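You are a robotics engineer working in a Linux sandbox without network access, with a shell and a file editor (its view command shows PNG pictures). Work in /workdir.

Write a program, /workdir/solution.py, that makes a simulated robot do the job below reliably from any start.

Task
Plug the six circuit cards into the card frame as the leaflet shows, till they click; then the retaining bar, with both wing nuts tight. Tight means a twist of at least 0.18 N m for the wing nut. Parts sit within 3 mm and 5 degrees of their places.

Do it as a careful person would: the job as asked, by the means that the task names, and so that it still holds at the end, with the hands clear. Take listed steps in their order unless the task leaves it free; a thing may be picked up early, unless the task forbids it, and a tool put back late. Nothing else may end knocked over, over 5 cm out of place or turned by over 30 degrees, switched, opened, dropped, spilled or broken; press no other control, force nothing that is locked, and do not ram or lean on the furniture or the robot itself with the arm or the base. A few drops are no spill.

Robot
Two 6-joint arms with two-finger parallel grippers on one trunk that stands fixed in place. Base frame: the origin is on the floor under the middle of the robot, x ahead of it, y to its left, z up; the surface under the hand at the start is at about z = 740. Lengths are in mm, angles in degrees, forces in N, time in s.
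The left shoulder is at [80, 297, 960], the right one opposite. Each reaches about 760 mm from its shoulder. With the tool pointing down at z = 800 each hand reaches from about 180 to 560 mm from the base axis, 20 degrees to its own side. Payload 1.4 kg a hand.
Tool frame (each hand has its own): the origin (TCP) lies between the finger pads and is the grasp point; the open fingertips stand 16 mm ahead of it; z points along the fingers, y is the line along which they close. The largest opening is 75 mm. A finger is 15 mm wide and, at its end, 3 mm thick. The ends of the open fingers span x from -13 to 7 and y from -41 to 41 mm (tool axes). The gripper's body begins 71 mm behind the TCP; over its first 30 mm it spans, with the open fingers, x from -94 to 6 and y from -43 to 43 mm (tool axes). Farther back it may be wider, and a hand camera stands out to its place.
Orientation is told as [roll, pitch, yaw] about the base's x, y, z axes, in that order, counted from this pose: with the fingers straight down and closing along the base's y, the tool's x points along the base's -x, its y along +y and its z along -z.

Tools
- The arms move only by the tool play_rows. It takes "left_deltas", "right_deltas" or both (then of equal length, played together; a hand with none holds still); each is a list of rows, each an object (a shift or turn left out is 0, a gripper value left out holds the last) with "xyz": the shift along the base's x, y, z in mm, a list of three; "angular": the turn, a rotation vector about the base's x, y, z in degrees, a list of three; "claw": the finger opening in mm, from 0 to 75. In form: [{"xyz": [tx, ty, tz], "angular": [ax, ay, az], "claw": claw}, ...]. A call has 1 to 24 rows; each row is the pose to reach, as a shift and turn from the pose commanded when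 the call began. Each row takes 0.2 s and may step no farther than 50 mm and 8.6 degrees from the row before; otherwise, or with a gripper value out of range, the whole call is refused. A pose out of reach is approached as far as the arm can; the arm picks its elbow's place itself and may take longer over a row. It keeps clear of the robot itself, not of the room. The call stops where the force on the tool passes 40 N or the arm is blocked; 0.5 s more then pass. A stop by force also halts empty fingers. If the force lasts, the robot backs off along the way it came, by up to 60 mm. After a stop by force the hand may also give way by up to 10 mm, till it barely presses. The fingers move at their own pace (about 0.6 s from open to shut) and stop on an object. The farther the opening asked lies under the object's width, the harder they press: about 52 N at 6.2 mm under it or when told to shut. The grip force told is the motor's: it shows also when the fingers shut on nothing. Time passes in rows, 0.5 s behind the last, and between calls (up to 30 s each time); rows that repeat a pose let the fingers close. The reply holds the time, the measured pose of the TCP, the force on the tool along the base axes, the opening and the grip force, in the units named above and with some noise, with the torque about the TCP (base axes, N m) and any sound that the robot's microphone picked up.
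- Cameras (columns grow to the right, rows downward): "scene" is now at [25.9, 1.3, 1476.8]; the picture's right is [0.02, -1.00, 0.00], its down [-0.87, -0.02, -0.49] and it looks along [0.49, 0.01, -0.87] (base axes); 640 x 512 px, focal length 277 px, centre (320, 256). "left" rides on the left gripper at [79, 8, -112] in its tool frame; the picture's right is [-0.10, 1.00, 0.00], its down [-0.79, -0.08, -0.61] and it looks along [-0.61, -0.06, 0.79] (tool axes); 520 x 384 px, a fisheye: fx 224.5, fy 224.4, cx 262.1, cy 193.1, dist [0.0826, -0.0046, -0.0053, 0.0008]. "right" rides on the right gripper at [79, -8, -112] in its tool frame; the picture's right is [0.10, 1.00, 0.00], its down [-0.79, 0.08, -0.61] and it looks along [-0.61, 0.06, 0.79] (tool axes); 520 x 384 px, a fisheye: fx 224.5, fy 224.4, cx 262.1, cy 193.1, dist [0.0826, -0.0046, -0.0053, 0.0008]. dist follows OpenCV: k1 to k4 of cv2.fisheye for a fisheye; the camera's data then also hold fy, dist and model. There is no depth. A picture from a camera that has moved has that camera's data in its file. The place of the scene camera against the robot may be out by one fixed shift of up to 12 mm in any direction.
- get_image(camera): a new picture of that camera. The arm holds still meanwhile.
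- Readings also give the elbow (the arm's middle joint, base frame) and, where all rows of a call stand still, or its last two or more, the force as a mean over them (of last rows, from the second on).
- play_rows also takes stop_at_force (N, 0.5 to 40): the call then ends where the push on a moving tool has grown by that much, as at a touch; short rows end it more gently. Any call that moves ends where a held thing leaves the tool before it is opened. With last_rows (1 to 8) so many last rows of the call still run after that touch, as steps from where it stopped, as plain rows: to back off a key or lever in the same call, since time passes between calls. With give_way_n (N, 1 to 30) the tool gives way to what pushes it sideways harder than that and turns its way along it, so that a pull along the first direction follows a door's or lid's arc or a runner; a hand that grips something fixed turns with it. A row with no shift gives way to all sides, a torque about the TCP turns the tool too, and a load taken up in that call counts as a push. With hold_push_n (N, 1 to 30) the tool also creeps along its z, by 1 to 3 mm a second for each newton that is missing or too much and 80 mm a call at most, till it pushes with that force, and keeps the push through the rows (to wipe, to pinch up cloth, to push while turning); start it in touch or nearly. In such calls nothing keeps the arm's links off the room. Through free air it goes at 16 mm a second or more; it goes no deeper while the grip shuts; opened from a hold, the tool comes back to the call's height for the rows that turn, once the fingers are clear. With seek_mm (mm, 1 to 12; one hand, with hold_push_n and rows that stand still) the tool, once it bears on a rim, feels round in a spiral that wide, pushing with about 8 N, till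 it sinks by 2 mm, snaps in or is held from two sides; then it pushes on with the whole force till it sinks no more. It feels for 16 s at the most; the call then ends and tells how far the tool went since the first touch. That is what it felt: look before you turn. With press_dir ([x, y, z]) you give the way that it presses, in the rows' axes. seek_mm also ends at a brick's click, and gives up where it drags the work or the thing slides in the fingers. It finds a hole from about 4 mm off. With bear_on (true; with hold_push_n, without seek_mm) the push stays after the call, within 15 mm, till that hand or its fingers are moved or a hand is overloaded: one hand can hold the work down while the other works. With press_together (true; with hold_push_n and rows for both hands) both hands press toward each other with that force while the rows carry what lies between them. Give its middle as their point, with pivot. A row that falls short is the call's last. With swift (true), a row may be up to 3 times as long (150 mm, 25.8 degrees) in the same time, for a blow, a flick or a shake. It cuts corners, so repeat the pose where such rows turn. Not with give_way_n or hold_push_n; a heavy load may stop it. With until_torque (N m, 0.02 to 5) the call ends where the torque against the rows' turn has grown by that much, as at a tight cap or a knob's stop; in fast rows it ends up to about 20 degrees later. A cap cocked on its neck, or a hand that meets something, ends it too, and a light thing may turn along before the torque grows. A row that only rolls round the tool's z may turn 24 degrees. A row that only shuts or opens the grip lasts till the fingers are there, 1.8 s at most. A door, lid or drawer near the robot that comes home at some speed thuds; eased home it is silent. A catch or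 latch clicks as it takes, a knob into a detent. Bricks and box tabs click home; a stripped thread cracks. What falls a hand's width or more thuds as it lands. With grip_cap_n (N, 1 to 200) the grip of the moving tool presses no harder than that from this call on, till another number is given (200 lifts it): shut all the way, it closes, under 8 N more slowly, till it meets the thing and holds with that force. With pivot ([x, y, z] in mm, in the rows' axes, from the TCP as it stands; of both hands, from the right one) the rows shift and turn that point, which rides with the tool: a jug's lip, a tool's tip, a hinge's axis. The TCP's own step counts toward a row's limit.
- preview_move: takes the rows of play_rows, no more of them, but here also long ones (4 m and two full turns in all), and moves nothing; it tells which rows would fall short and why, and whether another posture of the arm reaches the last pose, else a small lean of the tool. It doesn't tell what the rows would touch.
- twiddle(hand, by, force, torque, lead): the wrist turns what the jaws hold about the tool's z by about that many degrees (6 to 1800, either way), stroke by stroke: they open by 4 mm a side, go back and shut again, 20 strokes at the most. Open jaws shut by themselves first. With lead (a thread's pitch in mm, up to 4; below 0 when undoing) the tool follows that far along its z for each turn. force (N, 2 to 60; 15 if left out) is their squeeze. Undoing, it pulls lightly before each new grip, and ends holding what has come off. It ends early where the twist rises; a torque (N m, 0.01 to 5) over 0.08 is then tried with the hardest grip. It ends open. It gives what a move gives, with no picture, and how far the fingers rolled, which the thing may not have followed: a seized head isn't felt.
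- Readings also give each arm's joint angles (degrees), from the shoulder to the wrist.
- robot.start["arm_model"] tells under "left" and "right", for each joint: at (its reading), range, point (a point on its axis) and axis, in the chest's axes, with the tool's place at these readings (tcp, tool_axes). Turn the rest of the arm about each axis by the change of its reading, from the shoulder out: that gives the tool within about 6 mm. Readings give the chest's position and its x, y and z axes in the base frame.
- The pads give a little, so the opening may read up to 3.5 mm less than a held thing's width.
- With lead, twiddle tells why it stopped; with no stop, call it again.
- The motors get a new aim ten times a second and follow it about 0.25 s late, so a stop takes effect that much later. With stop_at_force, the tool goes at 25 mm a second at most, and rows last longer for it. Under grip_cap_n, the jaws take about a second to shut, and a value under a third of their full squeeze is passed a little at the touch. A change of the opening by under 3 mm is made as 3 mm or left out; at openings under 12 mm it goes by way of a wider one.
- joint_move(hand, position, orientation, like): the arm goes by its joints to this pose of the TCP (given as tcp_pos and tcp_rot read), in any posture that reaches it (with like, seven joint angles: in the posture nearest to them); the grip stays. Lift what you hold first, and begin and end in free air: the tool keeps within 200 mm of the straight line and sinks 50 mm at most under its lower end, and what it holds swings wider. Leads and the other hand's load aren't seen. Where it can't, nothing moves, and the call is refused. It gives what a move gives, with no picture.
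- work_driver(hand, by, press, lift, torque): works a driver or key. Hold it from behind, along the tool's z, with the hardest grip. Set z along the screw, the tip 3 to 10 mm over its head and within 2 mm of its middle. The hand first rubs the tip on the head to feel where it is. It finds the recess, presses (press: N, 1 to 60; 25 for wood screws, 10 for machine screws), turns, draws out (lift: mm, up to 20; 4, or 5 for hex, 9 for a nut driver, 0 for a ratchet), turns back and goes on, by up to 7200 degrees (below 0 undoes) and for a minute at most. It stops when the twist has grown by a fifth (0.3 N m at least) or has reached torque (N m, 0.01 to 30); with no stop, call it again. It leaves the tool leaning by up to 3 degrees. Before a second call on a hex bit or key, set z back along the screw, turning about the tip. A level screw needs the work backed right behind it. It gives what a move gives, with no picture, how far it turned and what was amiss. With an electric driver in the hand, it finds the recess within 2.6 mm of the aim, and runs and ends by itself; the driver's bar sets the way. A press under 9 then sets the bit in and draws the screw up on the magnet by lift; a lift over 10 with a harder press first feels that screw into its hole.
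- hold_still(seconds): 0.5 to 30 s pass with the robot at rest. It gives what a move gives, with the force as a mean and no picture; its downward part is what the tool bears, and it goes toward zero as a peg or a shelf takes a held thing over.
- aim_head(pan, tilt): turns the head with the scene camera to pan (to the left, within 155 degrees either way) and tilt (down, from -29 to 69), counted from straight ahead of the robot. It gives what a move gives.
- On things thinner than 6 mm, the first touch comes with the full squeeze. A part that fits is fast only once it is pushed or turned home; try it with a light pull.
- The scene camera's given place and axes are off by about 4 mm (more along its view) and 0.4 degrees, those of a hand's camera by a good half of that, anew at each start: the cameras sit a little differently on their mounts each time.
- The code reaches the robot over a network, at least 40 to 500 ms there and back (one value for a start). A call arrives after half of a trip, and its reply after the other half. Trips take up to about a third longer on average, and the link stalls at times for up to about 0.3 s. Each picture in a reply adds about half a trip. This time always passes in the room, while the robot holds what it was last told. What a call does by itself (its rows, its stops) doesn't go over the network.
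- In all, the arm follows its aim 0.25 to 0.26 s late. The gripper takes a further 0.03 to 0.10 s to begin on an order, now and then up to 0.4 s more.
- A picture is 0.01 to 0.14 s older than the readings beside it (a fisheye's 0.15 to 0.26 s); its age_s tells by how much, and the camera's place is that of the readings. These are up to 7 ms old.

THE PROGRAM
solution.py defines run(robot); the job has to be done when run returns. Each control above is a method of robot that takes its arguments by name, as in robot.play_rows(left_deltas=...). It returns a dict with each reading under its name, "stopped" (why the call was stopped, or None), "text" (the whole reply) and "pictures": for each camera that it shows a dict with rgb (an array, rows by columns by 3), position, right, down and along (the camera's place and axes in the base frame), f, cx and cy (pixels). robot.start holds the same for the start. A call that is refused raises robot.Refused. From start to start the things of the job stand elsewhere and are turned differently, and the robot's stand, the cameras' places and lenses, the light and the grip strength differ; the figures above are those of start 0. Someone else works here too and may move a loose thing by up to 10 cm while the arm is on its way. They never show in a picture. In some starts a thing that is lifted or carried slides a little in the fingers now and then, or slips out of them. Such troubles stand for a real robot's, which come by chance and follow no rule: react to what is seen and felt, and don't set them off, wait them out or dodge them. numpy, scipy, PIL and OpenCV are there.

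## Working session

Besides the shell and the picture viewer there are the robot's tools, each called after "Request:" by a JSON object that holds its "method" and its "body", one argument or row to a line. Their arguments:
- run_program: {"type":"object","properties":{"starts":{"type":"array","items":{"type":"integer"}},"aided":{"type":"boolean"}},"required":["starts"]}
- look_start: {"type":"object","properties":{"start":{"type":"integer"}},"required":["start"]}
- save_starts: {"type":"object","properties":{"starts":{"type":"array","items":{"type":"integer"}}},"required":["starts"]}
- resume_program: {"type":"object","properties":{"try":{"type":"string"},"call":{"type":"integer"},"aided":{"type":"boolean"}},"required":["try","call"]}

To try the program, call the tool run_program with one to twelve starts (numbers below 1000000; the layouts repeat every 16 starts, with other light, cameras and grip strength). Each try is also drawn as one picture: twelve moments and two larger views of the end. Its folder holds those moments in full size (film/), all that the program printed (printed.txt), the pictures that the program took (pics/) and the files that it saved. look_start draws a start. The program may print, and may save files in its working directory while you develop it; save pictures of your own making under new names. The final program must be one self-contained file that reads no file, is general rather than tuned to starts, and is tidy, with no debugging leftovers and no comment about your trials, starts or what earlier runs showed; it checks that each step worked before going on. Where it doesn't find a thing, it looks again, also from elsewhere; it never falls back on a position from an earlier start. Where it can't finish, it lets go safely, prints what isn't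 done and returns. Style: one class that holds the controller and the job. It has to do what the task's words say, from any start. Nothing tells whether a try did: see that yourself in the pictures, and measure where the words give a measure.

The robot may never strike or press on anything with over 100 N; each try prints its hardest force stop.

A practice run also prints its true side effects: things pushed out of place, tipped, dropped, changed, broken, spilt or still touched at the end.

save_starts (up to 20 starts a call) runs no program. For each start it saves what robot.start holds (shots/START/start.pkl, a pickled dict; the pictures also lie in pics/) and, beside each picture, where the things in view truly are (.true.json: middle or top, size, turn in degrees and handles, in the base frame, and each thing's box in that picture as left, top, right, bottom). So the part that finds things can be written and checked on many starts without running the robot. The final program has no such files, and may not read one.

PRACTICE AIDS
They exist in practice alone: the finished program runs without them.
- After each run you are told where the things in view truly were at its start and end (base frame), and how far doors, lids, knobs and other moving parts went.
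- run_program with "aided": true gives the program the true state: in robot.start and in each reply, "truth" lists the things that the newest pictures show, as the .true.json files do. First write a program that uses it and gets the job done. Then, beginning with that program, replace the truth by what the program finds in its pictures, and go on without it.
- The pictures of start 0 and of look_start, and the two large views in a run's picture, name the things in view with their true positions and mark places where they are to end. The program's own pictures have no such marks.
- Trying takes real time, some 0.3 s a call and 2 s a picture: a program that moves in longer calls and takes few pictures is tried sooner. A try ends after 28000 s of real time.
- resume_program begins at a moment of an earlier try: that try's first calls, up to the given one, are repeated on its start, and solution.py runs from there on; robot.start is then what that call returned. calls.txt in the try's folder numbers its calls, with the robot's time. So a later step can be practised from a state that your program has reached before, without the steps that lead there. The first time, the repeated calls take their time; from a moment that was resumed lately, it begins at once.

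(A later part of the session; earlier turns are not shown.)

```bash
cd /workdir && wc -l src/*.py dev/*.py && cat src/00_head.py src/04_const.py src/05_const.py src/10_geom.py src/15_kin.py
```

```text
   16 src/00_head.py
   18 src/04_const.py
   24 src/05_const.py
   63 src/10_geom.py
  105 src/15_kin.py
  313 src/20_vision.py
  108 src/30_models.py
   44 src/35_room.py
  202 src/50_core.py
  189 src/55_move.py
  122 src/60_survey.py
   71 src/70_cards.py
   45 dev/base.py
   35 dev/c1.py
   34 dev/c2.py
   37 dev/dbg.py
   30 dev/e1.py
   38 dev/e2.py
   24 dev/e3.py
   43 dev/e4.py
   20 dev/e5.py
    3 dev/ed.py
   20 dev/f1.py
   28 dev/f2.py
   12 dev/f3.py
   17 dev/g0.py
   22 dev/g1.py
   22 dev/k1.py
   45 dev/kin.py
   16 dev/kin0.py
   13 dev/lay.py
   93 dev/lib.py
   25 dev/mont.py
   14 dev/s1.py
   24 dev/x1.py
   23 dev/x2.py
    7 dev/x3.py
 1965 total
"""Plugs six circuit cards into the card frame, lays the retaining bar on and tightens the wing nuts.

The arms are soft and their readings are off, so every step is steered by fitting solid models
of the things to the hand cameras' pictures. Poses are 4 x 4 matrices in millimetres; angles
are in degrees.
"""
from itertools import product
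from types import SimpleNamespace as Bag

import cv2
import numpy as np
from numpy.linalg import norm
from scipy.ndimage import median_filter
from scipy.optimize import linear_sum_assignment
from scipy.spatial.transform import Rotation

# The robot.
SIDE = {'left': 1, 'right': -1}
DOWN = np.diag([-1.0, 1.0, -1.0])
FINGERTIP = 15.1
JOINT_LOW = np.array([-146.0, -86.0, 22.0, -86.0, 10.0, -116.0])
JOINT_HIGH = np.array([170.0, 116.0, 170.0, 86.0, 170.0, 116.0])
JOINT_STIFFNESS = np.array([80.0, 80.0, 80.0, 10.0, 10.0, 10.0])   # N m per radian
JOINT_FRICTION = np.array([0.29, 0.76, 0.43, 0.39, 0.45, 0.35])    # degrees that a joint trails
JOINT_DROOP = np.array([0.0, 0.12, 0.08, 0.0, 0.0, 0.0])
JOINT_BACKLASH = np.array([0.15, 0.0, 0.0, 0.0, 0.05, 0.05])
JOINT_SAG = np.array([0.0, 0.09, 0.16, 0.5, 0.1, 0.0])             # degrees per N m
JOINT_PLAY = np.array([0.15, 0.12, 0.15, 0.18, 0.18, 0.15])

# Where each arm's errors and each large thing's place lie in the filter's state.
STATE = {'left': np.arange(24), 'right': np.arange(24, 48), 'frame': np.arange(48, 51),
         'card board': np.arange(51, 54), 'clamp board': np.arange(54, 57)}
LANDMARKS = ('frame', 'card board', 'clamp board')

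# Red, green, blue as a lit top face shows them, and how far off that may be.
COLOURS = {
    'unknown': (128, 115, 100, 150), 'mat': (125, 112, 105, 35), 'wood': (235, 180, 112, 35),
    'table': (195, 130, 85, 45),
    'strip': (205, 152, 98, 40), 'steel': (160, 147, 130, 110), 'plate': (175, 160, 135, 80),
    'panel': (170, 45, 32, 35), 'board': (170, 112, 62, 30), 'socket': (85, 125, 75, 25),
    'guide': (48, 38, 34, 22), 'hole': (20, 20, 15, 25), 'finger': (60, 50, 46, 30),
    'card': (200, 130, 58, 35), 'gold': (250, 185, 60, 45), 'yellow': (250, 200, 50, 35),
    'blue': (85, 115, 190, 30), 'red': (225, 55, 45, 35), 'white': (250, 240, 220, 35),
    'green': (65, 165, 70, 35), 'black': (70, 60, 58, 45)}

# The leaflet: the handles' colours from slot 1 to slot 6.
LEAFLET = ('yellow', 'blue', 'red', 'white', 'green', 'black')

# The things, each measured from the middle of its foot.
TABLE, BOARD_TOP = 740.0, 10.0
SLOTS = (-90.0, -54.0, -18.0, 18.0, 54.0, 90.0)
STUDS = (-118.0, 118.0)
SOCKET_TOP, GUIDE_TOP, POST_TOP, STUD_TOP = 38.7, 76.2, 109.9, 127.0
CARD_HOME, CARD_SHOULDER = 30.0, 64.0
HOLDERS = tuple(product((50.0, 0.0, -50.0), (-90.0, 30.0)))
BAR_THICKNESS = 7.0


# ------------------------------------------------------------------ poses

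def rot_x(deg):
    c, s = np.cos(np.radians(deg)), np.sin(np.radians(deg))
    return np.array([[1, 0, 0], [0, c, -s], [0, s, c]])


def rot_y(deg):
    c, s = np.cos(np.radians(deg)), np.sin(np.radians(deg))
    return np.array([[c, 0, s], [0, 1, 0], [-s, 0, c]])


def rot_z(deg):
    c, s = np.cos(np.radians(deg)), np.sin(np.radians(deg))
    return np.array([[c, -s, 0], [s, c, 0], [0, 0, 1]])


def rot_vec(degrees):
    return cv2.Rodrigues(np.radians(np.asarray(degrees, float)))[0]


def vec_of(rotation):
    return Rotation.from_matrix(rotation).as_rotvec(degrees=True)


def pose(place=(0, 0, 0), rotation=np.eye(3)):
    result = np.eye(4)
    result[:3, :3], result[:3, 3] = rotation, place
    return result


def flat(x, y, z, yaw=0.0):
    return pose((x, y, z), rot_z(yaw))


def inv(a):
    return pose(-a[:3, :3].T @ a[:3, 3], a[:3, :3].T)


def carry(a, points):
    return np.asarray(points, float) @ a[:3, :3].T + a[:3, 3]


def nudge(step):
    """The pose for a shift (mm) and a rotation vector (degrees)."""
    return pose(step[:3], rot_vec(step[3:]))


def step_of(a):
    return np.r_[a[:3, 3], vec_of(a[:3, :3])]


def yaw_of(a):
    return np.degrees(np.arctan2(a[1, 0] - a[0, 1], a[0, 0] + a[1, 1]))


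def wrap(deg, period=360.0):
    return (deg + period / 2) % period - period / 2


def unit(v):
    return v / np.maximum(norm(v, axis=-1, keepdims=True), 1e-9)


# ------------------------------------------------------------------ the arms

def arm_pose(hand, joints):
    """The tool's pose for the six joint angles."""
    s = SIDE[hand]
    base, shoulder, elbow, pitch, swing, roll = joints
    turn = rot_z(-s * base)
    place = np.array([60.0, 300.0 * s, 960.0]) + turn @ (20, 0, 0)
    for joint, link in ((rot_y(shoulder), (0, 0, 264)), (rot_y(elbow - 90), (245, 0, 60)),
                        (rot_y(pitch - 90), (0, 0, -74)),
                        (rot_x(s * (swing - 90)) @ rot_z(s * roll), (-44, 0, -166.3))):
        turn = turn @ joint
        place = place + turn @ link
    return pose(place, turn @ DOWN)


def arm_joints(hand, tool):
    """The joint angles for a tool pose, elbow up; beyond reach the arm comes out straight."""
    s = SIDE[hand]
    wrist = carry(tool, (-44, 0, -166.3)) - (60, 300 * s, 960)
    bearing = np.degrees(np.arctan2(wrist[1], wrist[0]))
    m = rot_z(-bearing) @ tool[:3, :3] @ DOWN
    lean = np.arctan2(m[0, 2], m[2, 2])
    out = np.hypot(wrist[0], wrist[1]) - 20 + 74 * np.sin(lean)
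    up = wrist[2] + 74 * np.cos(lean)
    upper, fore = 264.0, np.hypot(245, 60)
    fold = np.arccos(np.clip((out ** 2 + up ** 2 - upper ** 2 - fore ** 2) / (2 * upper * fore), -1, 1))
    shoulder = np.arctan2(out, up) - np.arctan2(fore * np.sin(fold), upper + fore * np.cos(fold))
    elbow = fold + np.arctan2(60, 245)
    joints = np.degrees([0, shoulder, elbow, lean + np.pi - shoulder - elbow,
                         np.pi / 2 - s * np.arcsin(np.clip(m[1, 2], -1, 1)),
                         s * np.arctan2(m[1, 0], m[1, 1])])
    joints[0] = -s * bearing
    return joints


def room_left(hand, tool):
    """Degrees to the nearest joint limit; below zero the pose is out of reach."""
    joints = arm_joints(hand, tool)
    return min((joints - JOINT_LOW).min(), (JOINT_HIGH - joints).min())


def arm_jacobian(hand, joints):
    """Shift (mm) and turn (degrees) of the tool, in base axes, per degree of each joint."""
    here = arm_pose(hand, joints)
    moved = [arm_pose(hand, joints + 0.01 * axis) for axis in np.eye(6)]
    return np.array([np.r_[m[:3, 3] - here[:3, 3], vec_of(m[:3, :3] @ here[:3, :3].T)]
                     for m in moved]).T / 0.01


def aim(place, yaw, lean=0.0):
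    """A tool pose: fingers down, leaning forward by `lean`, then turned to `yaw`."""
    return pose(place, rot_z(yaw) @ rot_y(-lean) @ DOWN)



def weight_torques(hand, joints):
    """Roughly what the arm's own weight asks of each joint, in N m."""
    def energy(angles):
        elbow = rot_y(angles[1]) @ (0, 0, 264)
        wrist = elbow + rot_y(angles[1] + angles[2] - 90) @ (245, 0, 60)
        gripper = carry(arm_pose(hand, angles), (-35, 0, -110))
        return 9.81e-3 * (1.2 * elbow[2] + 0.95 * wrist[2] + 0.95 * gripper[2])

    here = energy(joints)
    return np.array([here - energy(joints + 0.01 * axis) for axis in np.eye(6)]) / np.radians(0.01)


def yielding(hand, joints, force):
    """How far the joints' aims must lead for the tool to exert a force (N, base axes)."""
    lever = np.degrees(arm_jacobian(hand, joints)[:3]) / 1000
    return np.degrees(lever.T @ force / JOINT_STIFFNESS)


def shifted(a, shift):
    return pose(a[:3, 3] + shift, a[:3, :3])


def raised(a, height):
    return shifted(a, (0, 0, height))


def turned(a, degrees, pivot):
    """A pose turned by a rotation vector about a point."""
    return pose(pivot) @ pose(rotation=rot_vec(degrees)) @ pose(-np.asarray(pivot)) @ a


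def between(a, b, share):
    turn = rot_vec(share * vec_of(b[:3, :3] @ a[:3, :3].T))
    return pose(a[:3, 3] + share * (b[:3, 3] - a[:3, 3]), turn @ a[:3, :3])


def gap(a, b):
    """Distance and angle between two poses."""
    return norm(b[:3, 3] - a[:3, 3]), norm(vec_of(b[:3, :3] @ a[:3, :3].T))


def bearing_of(hand, place):
    return np.degrees(np.arctan2(place[1] - 300 * SIDE[hand], place[0] - 60))


def range_of(hand, place):
    return np.hypot(place[..., 0] - 60, place[..., 1] - 300 * SIDE[hand])
```

```bash
cd /workdir && cat src/20_vision.py src/30_models.py src/35_room.py
```

```text
# ------------------------------------------------------------------ solid models

def loft(bottom, top, colour, smooth=False):
    """The convex solid between two polygons; a smooth one shows only its outline."""
    bottom, top = np.asarray(bottom, float), np.asarray(top, float)
    middle = np.vstack([bottom, top]).mean(0)
    n = len(bottom)

    def plane(corners):
        normal = np.linalg.svd(corners - corners.mean(0))[2][2]
        normal = normal * np.sign(normal @ (corners.mean(0) - middle))
        return np.r_[normal, normal @ corners.mean(0)]

    planes = [plane(np.array([bottom[i], bottom[(i + 1) % n], top[(i + 1) % n], top[i]]))
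              for i in range(n)] + [plane(bottom), plane(top)]
    edges = []
    for i in range(n):
        j = (i + 1) % n
        edges += [(bottom[i], bottom[j], i, n, False), (top[i], top[j], i, n + 1, False),
                  (bottom[j], top[j], i, j, smooth)]
    return Bag(corners=np.vstack([bottom, top]), planes=np.array(planes), edges=edges,
               colour=colour)


def prism(outline, z0, z1, colour, smooth=False):
    return loft([(*p, z0) for p in outline], [(*p, z1) for p in outline], colour, smooth)


def box(xs, ys, zs, colour):
    return prism([(xs[i], ys[j]) for i, j in ((0, 0), (1, 0), (1, 1), (0, 1))], *zs, colour)


def ring(x, y, z, radius, sides=14, turn=0.0):
    angles = np.radians(turn + 360.0 * np.arange(sides) / sides)
    return [(x + radius * np.cos(a), y + radius * np.sin(a), z) for a in angles]


def rod(x, y, zs, radius, colour, top_radius=None):
    return loft(ring(x, y, zs[0], radius), ring(x, y, zs[1], top_radius or radius), colour, True)


def blind(solid):
    """The same solid as a mere backdrop or occluder: its own edges are not fitted."""
    return Bag(**{**vars(solid), 'edges': []})


def placed(solids, where):
    """The solids, carried to a pose."""
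    result = []
    for solid in solids:
        normals = solid.planes[:, :3] @ where[:3, :3].T
        result.append(Bag(
            corners=carry(where, solid.corners), colour=solid.colour,
            planes=np.c_[normals, solid.planes[:, 3] + normals @ where[:3, 3]],
            edges=[(carry(where, a), carry(where, b), *rest) for a, b, *rest in solid.edges]))
    return result


def model_of(solids, spacing=3.0):
    """Solids with points strung along their edges, ready for fitting."""
    points, tangents, sides, outline = [], [], [], []
    for solid in solids:
        for a, b, one, other, outline_only in solid.edges:
            count = max(1, int(round(norm(b - a) / spacing)))
            points += [a + (b - a) * (k + 0.5) / count for k in range(count)]
            tangents += [unit(b - a)] * count
            sides += [solid.planes[[one, other], :3]] * count
            outline += [outline_only] * count
    centres = np.array([(s.corners.min(0) + s.corners.max(0)) / 2 for s in solids])
    return Bag(solids=solids, points=np.array(points), tangents=np.array(tangents),
               sides=np.array(sides), outline=np.array(outline), centres=centres,
               radii=np.array([norm(s.corners - c, axis=1).max()
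                               for s, c in zip(solids, centres)]))


def cast(model, eye, rays):
    """Distance, solid and face normal of the first thing that each unit ray meets."""
    distance = np.full(len(rays), np.inf)
    which = np.full(len(rays), -1)
    normal = np.zeros((len(rays), 3))
    offsets = model.centres - eye
    near = (offsets ** 2).sum(1) - np.maximum(rays @ offsets.T, 0) ** 2 < model.radii ** 2
    for index in np.flatnonzero(near.any(0)):
        planes = model.solids[index].planes
        rows = np.flatnonzero(near[:, index])
        slope = rays[rows] @ planes[:, :3].T
        slope[np.abs(slope) < 1e-9] = 1e-9
        reach = (planes[:, 3] - planes[:, :3] @ eye) / slope
        entries = np.where(slope < 0, reach, -np.inf)
        enter = entries.max(1)
        hit = ((enter < np.where(slope > 0, reach, np.inf).min(1)) & (enter > 0)
               & (enter < distance[rows]))
        distance[rows[hit]], which[rows[hit]] = enter[hit], index
        normal[rows[hit]] = planes[entries[hit].argmax(1), :3]
    return distance, which, normal


def paint(model, eye, rays):
    """The colour expected along each ray, how far it may be trusted, and the solid seen."""
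    _, which, normal = cast(model, eye, rays)
    table = np.array([COLOURS[s.colour] for s in model.solids] + [COLOURS['unknown']], float)
    shade = np.where(which < 0, 1.0, 0.62 + 0.38 * np.clip(normal[:, 2], 0, 1))
    return table[which, :3] * shade[:, None], table[which, 3] * shade, which


# ------------------------------------------------------------------ pictures

def view_of(picture):
    """A picture with its lens and its camera's pose as read."""
    axes = np.c_[picture['right'], picture['down'], picture['along']]
    image = np.asarray(picture['rgb'], np.float32)
    view = Bag(raw=image, image=image, focal=np.array([picture['f'], picture.get('fy', picture['f'])]),
               centre=np.array([picture['cx'], picture['cy']]) - 0.5, dist=picture.get('dist'),
               pose=pose(picture['position'], Rotation.from_matrix(axes).as_matrix()),
               free=np.zeros(image.shape[:2], np.float32))
    view.free[3:-3, 3:-3] = 1
    if view.dist is not None:
        rows, columns = np.indices(image.shape[:2])
        view.free[np.hypot(columns - view.centre[0], rows - view.centre[1]) > 252] = 0
    return view


def bend(view, angle):
    return angle * np.polyval([*view.dist[::-1], 1.0], angle ** 2)


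def project(view, points):
    """Pixels of points given in the camera's frame."""
    if view.dist is None:
        return points[..., :2] / np.maximum(points[..., 2:], 1e-3) * view.focal + view.centre
    aside = np.maximum(norm(points[..., :2], axis=-1, keepdims=True), 1e-9)
    radius = bend(view, np.minimum(np.arctan2(aside, points[..., 2:]), 1.5))
    return points[..., :2] / aside * radius * view.focal + view.centre


def rays_of(view, pixels):
    """Unit rays through pixels, in the camera's frame."""
    plane = (np.asarray(pixels, float) - view.centre) / view.focal
    if view.dist is None:
        return unit(np.concatenate([plane, np.ones_like(plane[..., :1])], -1))
    angles = np.linspace(0, 1.5, 300)
    angle = np.interp(norm(plane, axis=-1, keepdims=True), bend(view, angles), angles)
    return np.concatenate([unit(plane) * np.sin(angle), np.cos(angle)], -1)


def sample(image, pixels, mode=cv2.INTER_LINEAR):
    """Image values at an (n, m, 2) array of pixels."""
    return cv2.remap(image, np.ascontiguousarray(pixels, np.float32), None, mode)


def visible_edges(view, model, seen):
    """Edge points that show when the model has the pose `seen` in the camera's frame."""
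    eye = inv(seen)[:3, 3]
    facing = np.einsum('nkd,nd->nk', model.sides, eye - model.points) > 0
    index = np.flatnonzero(np.where(model.outline, facing[:, 0] != facing[:, 1], facing.any(1)))
    pixels = project(view, carry(seen, model.points[index]))
    index = index[sample(view.free, pixels[None])[0] > 0.99] if len(index) else index
    offsets = model.points[index] - eye
    index = index[cast(model, eye, unit(offsets))[0] > norm(offsets, axis=1) - 0.35]
    points = model.points[index]
    pixels = project(view, carry(seen, points))
    along = project(view, carry(seen, points + 0.1 * model.tangents[index])) - pixels
    scale = view.focal[0] / norm(points - eye, axis=1)
    keep = norm(along, axis=1) > 0.025 * scale
    along = unit(along[keep])
    return index[keep], pixels[keep], np.c_[-along[:, 1], along[:, 0]]


def edge_evidence(view, model, seen, span):
    """For each visible edge point, how much the picture looks like that edge along its normal."""
    index, pixels, normals = visible_edges(view, model, seen)
    if len(index) < 4:
        return None
    back = inv(seen)
    (lo, lo_doubt, _), (hi, hi_doubt, _) = (
        paint(model, back[:3, 3], rays_of(view, pixels + s * normals) @ back[:3, :3].T)
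        for s in (-0.9, 0.9))
    contrast = hi - lo
    strength = norm(contrast, axis=1)
    doubt = np.maximum(lo_doubt, hi_doubt)
    signed = strength > doubt
    offsets = np.arange(-span - 1, span + 1.01, 0.5)
    grid = pixels[:, None] + offsets[:, None] * normals[:, None]
    along = np.c_[normals[:, 1], -normals[:, 0]][:, None]
    profile = sum(sample(view.image, grid + s * along, cv2.INTER_CUBIC) for s in (-0.8, 0, 0.8)) / 3
    slope = profile[:, 2:] - profile[:, :-2]
    response = np.where(signed[:, None], np.einsum('nkc,nc->nk', slope, unit(contrast)),
                        norm(slope, axis=2))
    response = np.maximum(response, 0) * (sample(view.free, grid)[:, 1:-1] > 0.99)
    left, mid, right = response[:, :-2], response[:, 1:-1], response[:, 2:]
    peak = (mid > left) & (mid >= right)
    place = offsets[2:-2] + 0.25 * (left - right) / np.minimum(left - 2 * mid + right, -1e-6)
    score = np.where(peak, mid ** 2 / (mid ** 2 + 22.0 ** 2), 0)
    best = np.argsort(-score, axis=1)[:, :5]
    weight = np.where(signed, np.clip(strength / 70, 0.3, 1), 0.5)
    keep = (strength > 8) | (doubt > 60)
    return Bag(index=index[keep], points=model.points[index[keep]], pixels=pixels[keep],
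               normals=normals[keep], weight=weight[keep],
               place=np.take_along_axis(np.clip(place, -span, span), best, 1)[keep],
               score=np.take_along_axis(score, best, 1)[keep])


def edge_terms(view, evidence, seen, blur):
    """Jacobian, residuals and weights of the edge points for a small move in the model's frame."""
    def offset(shift):
        pixels = project(view, carry(seen, evidence.points + shift))
        return ((pixels - evidence.pixels) * evidence.normals).sum(1)

    now = offset(0.0)
    gradient = np.stack([(offset(0.05 * axis) - now) / 0.05 for axis in np.eye(3)], 1)
    jacobian = np.c_[gradient, np.radians(np.cross(evidence.points, gradient))]
    miss = evidence.place - now[:, None]
    belief = evidence.score * np.exp(-0.5 * (miss / blur) ** 2)
    total = belief.sum(1) + 1e-9
    support = total / (total + 0.15)
    return jacobian, (belief * miss).sum(1) / total, evidence.weight * support


def fit_edges(views, model, start, spread, spans=(10, 5, 3), prior=None):
    """Refine a model's pose in one or more views.

    `views` pairs each view with the pose that leads from the frame of `start` to its
    camera. `spread` tells how far (mm, degrees, in the model's frame) the pose may lie
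    from `prior`. The result's quality is the share of edge points found where they belong.
    """
    prior = start if prior is None else prior
    spread = np.asarray(spread, float)
    stiffness = np.diag(spread ** -2.0) if spread.ndim == 1 else np.linalg.inv(spread)
    found = Bag(pose=start, quality=0.0, count=0, spread=np.linalg.inv(stiffness))
    for span in spans:
        evidence = [(view, to_camera, edge_evidence(view, model, to_camera @ found.pose, span))
                    for view, to_camera in views]
        evidence = [e for e in evidence if e[2] is not None and len(e[2].index) > 3]
        if not evidence:
            return Bag(**{**vars(found), 'quality': 0.0})
        for blur in np.geomspace(0.55 * span, max(0.2 * span, 0.7), 6):
            terms = [edge_terms(view, e, to_camera @ found.pose, blur)
                     for view, to_camera, e in evidence]
            jacobian, miss, weight = (np.concatenate(part) for part in zip(*terms))
            weighted = jacobian.T * weight / max(blur, 1.0) ** 2
            normal = weighted @ jacobian + stiffness
            pull = weighted @ miss - stiffness @ step_of(inv(prior) @ found.pose)
            found.pose = found.pose @ nudge(np.linalg.solve(normal, pull))
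        found.quality = weight.sum() / sum(e.weight.sum() for _, _, e in evidence)
        found.count, found.spread = len(weight), np.linalg.inv(normal)
    return found


def plan_view(view, camera, middle, half, pitch):
    """The picture laid out on a level plane round `middle`: colours, validity and plane points."""
    ticks = np.arange(-round(half / pitch), round(half / pitch) + 1) * pitch
    points = np.stack(np.broadcast_arrays(ticks[:, None], ticks[None, :], 0.0), -1) + middle
    pixels = project(view, carry(inv(camera), points))
    coarse = pitch * view.focal[0] / norm(camera[:3, 3] - middle)
    image = cv2.GaussianBlur(view.image, (0, 0), max(0.45 * coarse, 0.3))
    return sample(image, pixels), (sample(view.free, pixels) > 0.99).astype(np.float32), points


def opponent(colours):
    """Brightness and two stressed colour differences, which shading alters little."""
    r, g, b = np.moveaxis(np.log(colours + 12.0), -1, 0)
    return np.stack([(r + g + b) / 3, 2.5 * (r - g), 1.5 * (g - b)], -1).astype(np.float32)


def match(view, camera, model, guess, height, size, reach, turns, pitch):
    """Correlate the model's looks with the picture over level shifts and turns about the vertical.

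    `size` is the template's radius on the plane `height` above the guess. Returns
    (score, pose) for each turn, best first.
    """
    middle = guess[:3, 3] + (0, 0, height)
    image, valid, points = plan_view(view, camera, middle, size + reach, pitch)
    image = opponent(image) * valid[..., None]
    rim = round((size + reach) / pitch) - round(size / pitch)
    inner = points[rim:len(points) - rim, rim:len(points) - rim]
    results = []

    def slide(big, small):
        return cv2.matchTemplate(big, np.ascontiguousarray(small, np.float32), cv2.TM_CCORR)

    for turn in turns:
        trial = pose(guess[:3, 3], rot_z(turn) @ guess[:3, :3])
        eye = carry(inv(trial), camera[:3, 3])
        colour, doubt, which = paint(model, eye, unit(carry(inv(trial), inner.reshape(-1, 3)) - eye))
        mask = ((which >= 0) * np.minimum(1, (45 / doubt) ** 2)).reshape(inner.shape[:2])
        looks = opponent(cv2.GaussianBlur(colour.reshape(inner.shape), (0, 0), 0.6))
        count = np.maximum(slide(valid, mask), 1e-3)
        cross, image_power = slide(image, looks * mask[..., None]), slide((image ** 2).sum(2), mask)
        looks_power = slide(valid, (looks ** 2).sum(2) * mask)
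        for c in range(3):
            image_sum = slide(np.ascontiguousarray(image[..., c]), mask)
            looks_sum = slide(valid, looks[..., c] * mask)
            cross -= image_sum * looks_sum / count
            image_power -= image_sum ** 2 / count
            looks_power -= looks_sum ** 2 / count
        share = count / max(mask.sum(), 1e-3)
        score = cross / np.sqrt(np.maximum(image_power * looks_power, 1e-3 * count ** 2))
        score *= np.clip(share / 0.7, 0, 1) ** 0.5
        i, j = np.unravel_index(score.argmax(), score.shape)
        results.append((float(score[i, j]), pose(((i - rim) * pitch, (j - rim) * pitch, 0)) @ trial))
    return sorted(results, key=lambda result: -result[0])


def colours_at(view, model, seen, points):
    """The colours of those points of a model that show in the picture."""
    points = np.asarray(points, float)
    eye = inv(seen)[:3, 3]
    pixels = project(view, carry(seen, points))[None]
    shows = ((cast(model, eye, unit(points - eye))[0] > norm(points - eye, axis=1) - 0.6)
             & (sample(view.free, pixels)[0] > 0.99))
    return sample(view.image, pixels)[0][shows]


# ------------------------------------------------------------------ the things

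def finger_solids(hand, opening):
    """Both fingers in the tool's frame."""
    solids = []
    for side in (-1, 1):
        short = (side == 1) == (hand == 'left')
        sections = [(15.1, 5.9, -4.5, 0.0, 2.8), (-14.1, 7.6, -29.3, 0.4, 6.7),
                    (-50.9, 7.4, -52.5, 1.6, 22.3) if short else (-56.8, 7.9, -62.0, 0.8, 24.2),
                    (-68.0, 7.9, -70.0, 1.6, 23.5)]
        rings = [[(x, side * (opening / 2 + y), z)
                  for x, y in ((near, inner), (near, outer), (far, outer), (far, inner))]
                 for z, near, far, inner, outer in sections]
        solids += [loft(a, b, 'finger') for a, b in zip(rings, rings[1:])]
    return solids


def hide(view, solids, seen, margin=3):
    """Mark what the solids cover in the picture as not to be used."""
    covered = np.zeros(view.free.shape, np.uint8)
    for solid in solids:
        steps = np.linspace(0, 1, 6)[:, None]
        points = np.vstack([a + (b - a) * steps for a, b, *_ in solid.edges])
        outline = cv2.convexHull(np.round(project(view, carry(seen, points))).astype(np.int32))
        cv2.fillConvexPoly(covered, outline, 1)
    view.free[cv2.dilate(covered, np.ones((2 * margin + 1,) * 2, np.uint8)) > 0] = 0


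def hide_gripper(view, hand, opening, mount):
    reach = max(opening / 2 + 27, 47)
    body = [box((-90, 12), (-reach, reach), (-80, -66), 'finger'),
            box((-90, 8), (-47, 47), (-105, -75), 'finger'),
            box((-80, -5), (-36, 36), (-190, -100), 'finger')]
    hide(view, finger_solids(hand, opening), inv(mount), 2)
    hide(view, body, inv(mount))



def frame_solids():
    """The card frame: x runs from slot 1 to slot 6, the red panel faces -y."""
    def level(xs, ys, z):
        return [(xs[i], ys[j], z) for i, j in ((0, 0), (1, 0), (1, 1), (0, 1))]

    solids = [blind(box((-150, 150), (-85, 85), (-1, 0), 'mat')),
              box((-127.2, 127.2), (-60.6, 60.5), (4, 27.6), 'plate'),
              box((-126.5, 126.5), (-61.4, -60.6), (4.5, 27), 'panel'),
              box((-107.8, 107.8), (-55.9, 55.9), (27.6, 30.7), 'board')]
    for x in SLOTS:
        solids += [box((x - 5, x + 5), (-34, 34), (30.7, 38.7), 'socket'),
                   box((x - 1.44, x + 1.44), (-34.2, 16.6), (38.6, 38.72), 'hole')]
        for s in (-1, 1):
            ys = (34 * s, 43 * s)
            solids += [box((x - 4.87, x + 4.87), ys, (30.7, 69.9), 'guide'),
                       loft(level((x - 4.6, x + 4.6), (39.5 * s, 43 * s), 69.9),
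                            level((x - 4.6, x + 4.6), (42.8 * s, 43 * s), 73.2), 'guide')]
            solids += [loft(level((x + 1.2 * t, x + 4.87 * t), ys, 69.9),
                            level((x + 4 * t, x + 4.87 * t), ys, GUIDE_TOP), 'guide') for t in (-1, 1)]
    for x in STUDS:
        solids += [loft(ring(x, 0, 27.6, 6, 6), ring(x, 0, POST_TOP, 6, 6), 'steel'),
                   rod(x, 0, (POST_TOP, STUD_TOP - 2), 2.4, 'steel'),
                   rod(x, 0, (STUD_TOP - 2, STUD_TOP), 2.4, 'steel', 1.4)]
    return solids


def card_solids(colour):
    """A card: its parts face +x, its contact tab lies toward -y."""
    return [box((-0.8, 0.8), (-38, 38), (9, CARD_SHOULDER), 'card'),
            box((-0.8, 0.8), (-32, 15), (0, 9), 'gold'),
            box((-5.8, 5.8), (-25.8, 25.8), (65, 78), colour)]


def board_solids(mat_ends):
    return [blind(box((-110, mat_ends), (-170, 185), (-1, 0), 'mat')),
            box((-85, 85), (-155, 155), (0, BOARD_TOP), 'wood')]


def card_board_solids():
    return board_solids(110) + [
        box((x + 1.5 * s, x + 9 * s), (y - 33, y + 33), (BOARD_TOP, 25.7), 'strip')
        for x, y in HOLDERS for s in (-1, 1)]


def clamp_board_solids():
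    return (board_solids(-10) + [blind(box((50, 130), (-170, 185), (-1, 0), 'table'))]
            + [box((-65, -5.2), (y - 4.8, y + 4.8), (BOARD_TOP, 22), 'strip') for y in (-90, 90)]
            + [rod(40, y, (BOARD_TOP, 18.3), 1.8, 'strip') for y in (-80, 20)])


def bar_solids():
    half = [(128, 7), (126, 9), (-126, 9), (-128, 7)]
    return ([prism(half + [(x, -y) for x, y in half[::-1]], 0, BAR_THICKNESS, 'steel')]
            + [rod(x, 0, (BAR_THICKNESS - 0.1, BAR_THICKNESS + 0.02), 2.95, 'hole') for x in STUDS])


def nut_solids():
    """A wing nut: z runs along its thread, x along its wings."""
    wing = ((6, 1.6), (15.9, 6.9), (15.5, 17.4), (11.9, 19), (8.7, 18.2), (5.4, 9.6))
    return ([rod(0, 0, (0, 9.3), 6.4, 'steel'), rod(0, 0, (-0.02, 9.32), 2.85, 'hole')]
            + [loft(*([(s * x, y, z) for x, z in wing] for y in (-2, 2)), 'steel') for s in (-1, 1)])


def pinch(point, yaw, lean, depth):
    """A grip on a point, in its thing's frame, with the fingertips reaching `depth` below it."""
    along = FINGERTIP - (depth - 5.2 * abs(np.sin(np.radians(lean)))) / np.cos(np.radians(lean))
    return aim(point, yaw, lean) @ pose((-0.3, 0, -along))


# ------------------------------------------------------------------ room to move

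def block(where, xs, ys, zs):
    """An obstacle: the way into its own frame, and its half sizes."""
    low, high = np.sort([xs, ys, zs]).T
    return inv(where @ pose((low + high) / 2)), (high - low) / 2


def blocks_of(solids, where):
    return [block(where, *np.c_[s.corners.min(0), s.corners.max(0)])
            for s in solids if s.edges and s.colour != 'hole']


def skin(solids, spacing):
    """Points along the edges of solids."""
    return np.vstack([np.linspace(a, b, int(norm(b - a) / spacing) + 2)[:-1]
                      for solid in solids for a, b, *_ in solid.edges])


def gripper_skin(hand, opening):
    reach = max(opening / 2 + 24, 43)
    body = [box((-94, 6), (-reach, reach), (-101, -71), 'finger'),
            box((-80, -8), (-20, 20), (-230, -71), 'finger'),
            box((-62, -26), (-36, 36), (-230, -71), 'finger'),
            box((-70, -18), (-30, 30), (-72, -71), 'finger'),
            box((-10, 75), (-12, 12), (-150, -125), 'finger')]
    camera = placed([box((-16, 16), (-17, 17), (-28, 3), 'finger')],
                    pose((79, 8 * SIDE[hand], -112), rot_y(-37.7)))
    return np.vstack([skin(finger_solids(hand, opening), 6), skin(body + camera, 12)])


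def clearance(points, tool, blocks):
    """The least distance from points that ride with the tool to any obstacle."""
    into = np.array([b[0] for b in blocks]) @ tool
    halves = np.array([b[1] for b in blocks])
    near = norm(np.maximum(np.abs(into[:, :3, 3]) - halves, 0), axis=1) < 260
    if not near.any():
        return 100.0
    beyond = (np.abs(into[near, :3, :3] @ points.T + into[near, :3, 3:])
              - halves[near, :, None])
    deepest = beyond.max(1).min()
    return deepest if deepest < 0 else np.sqrt((np.maximum(beyond, 0) ** 2).sum(1).min())
```

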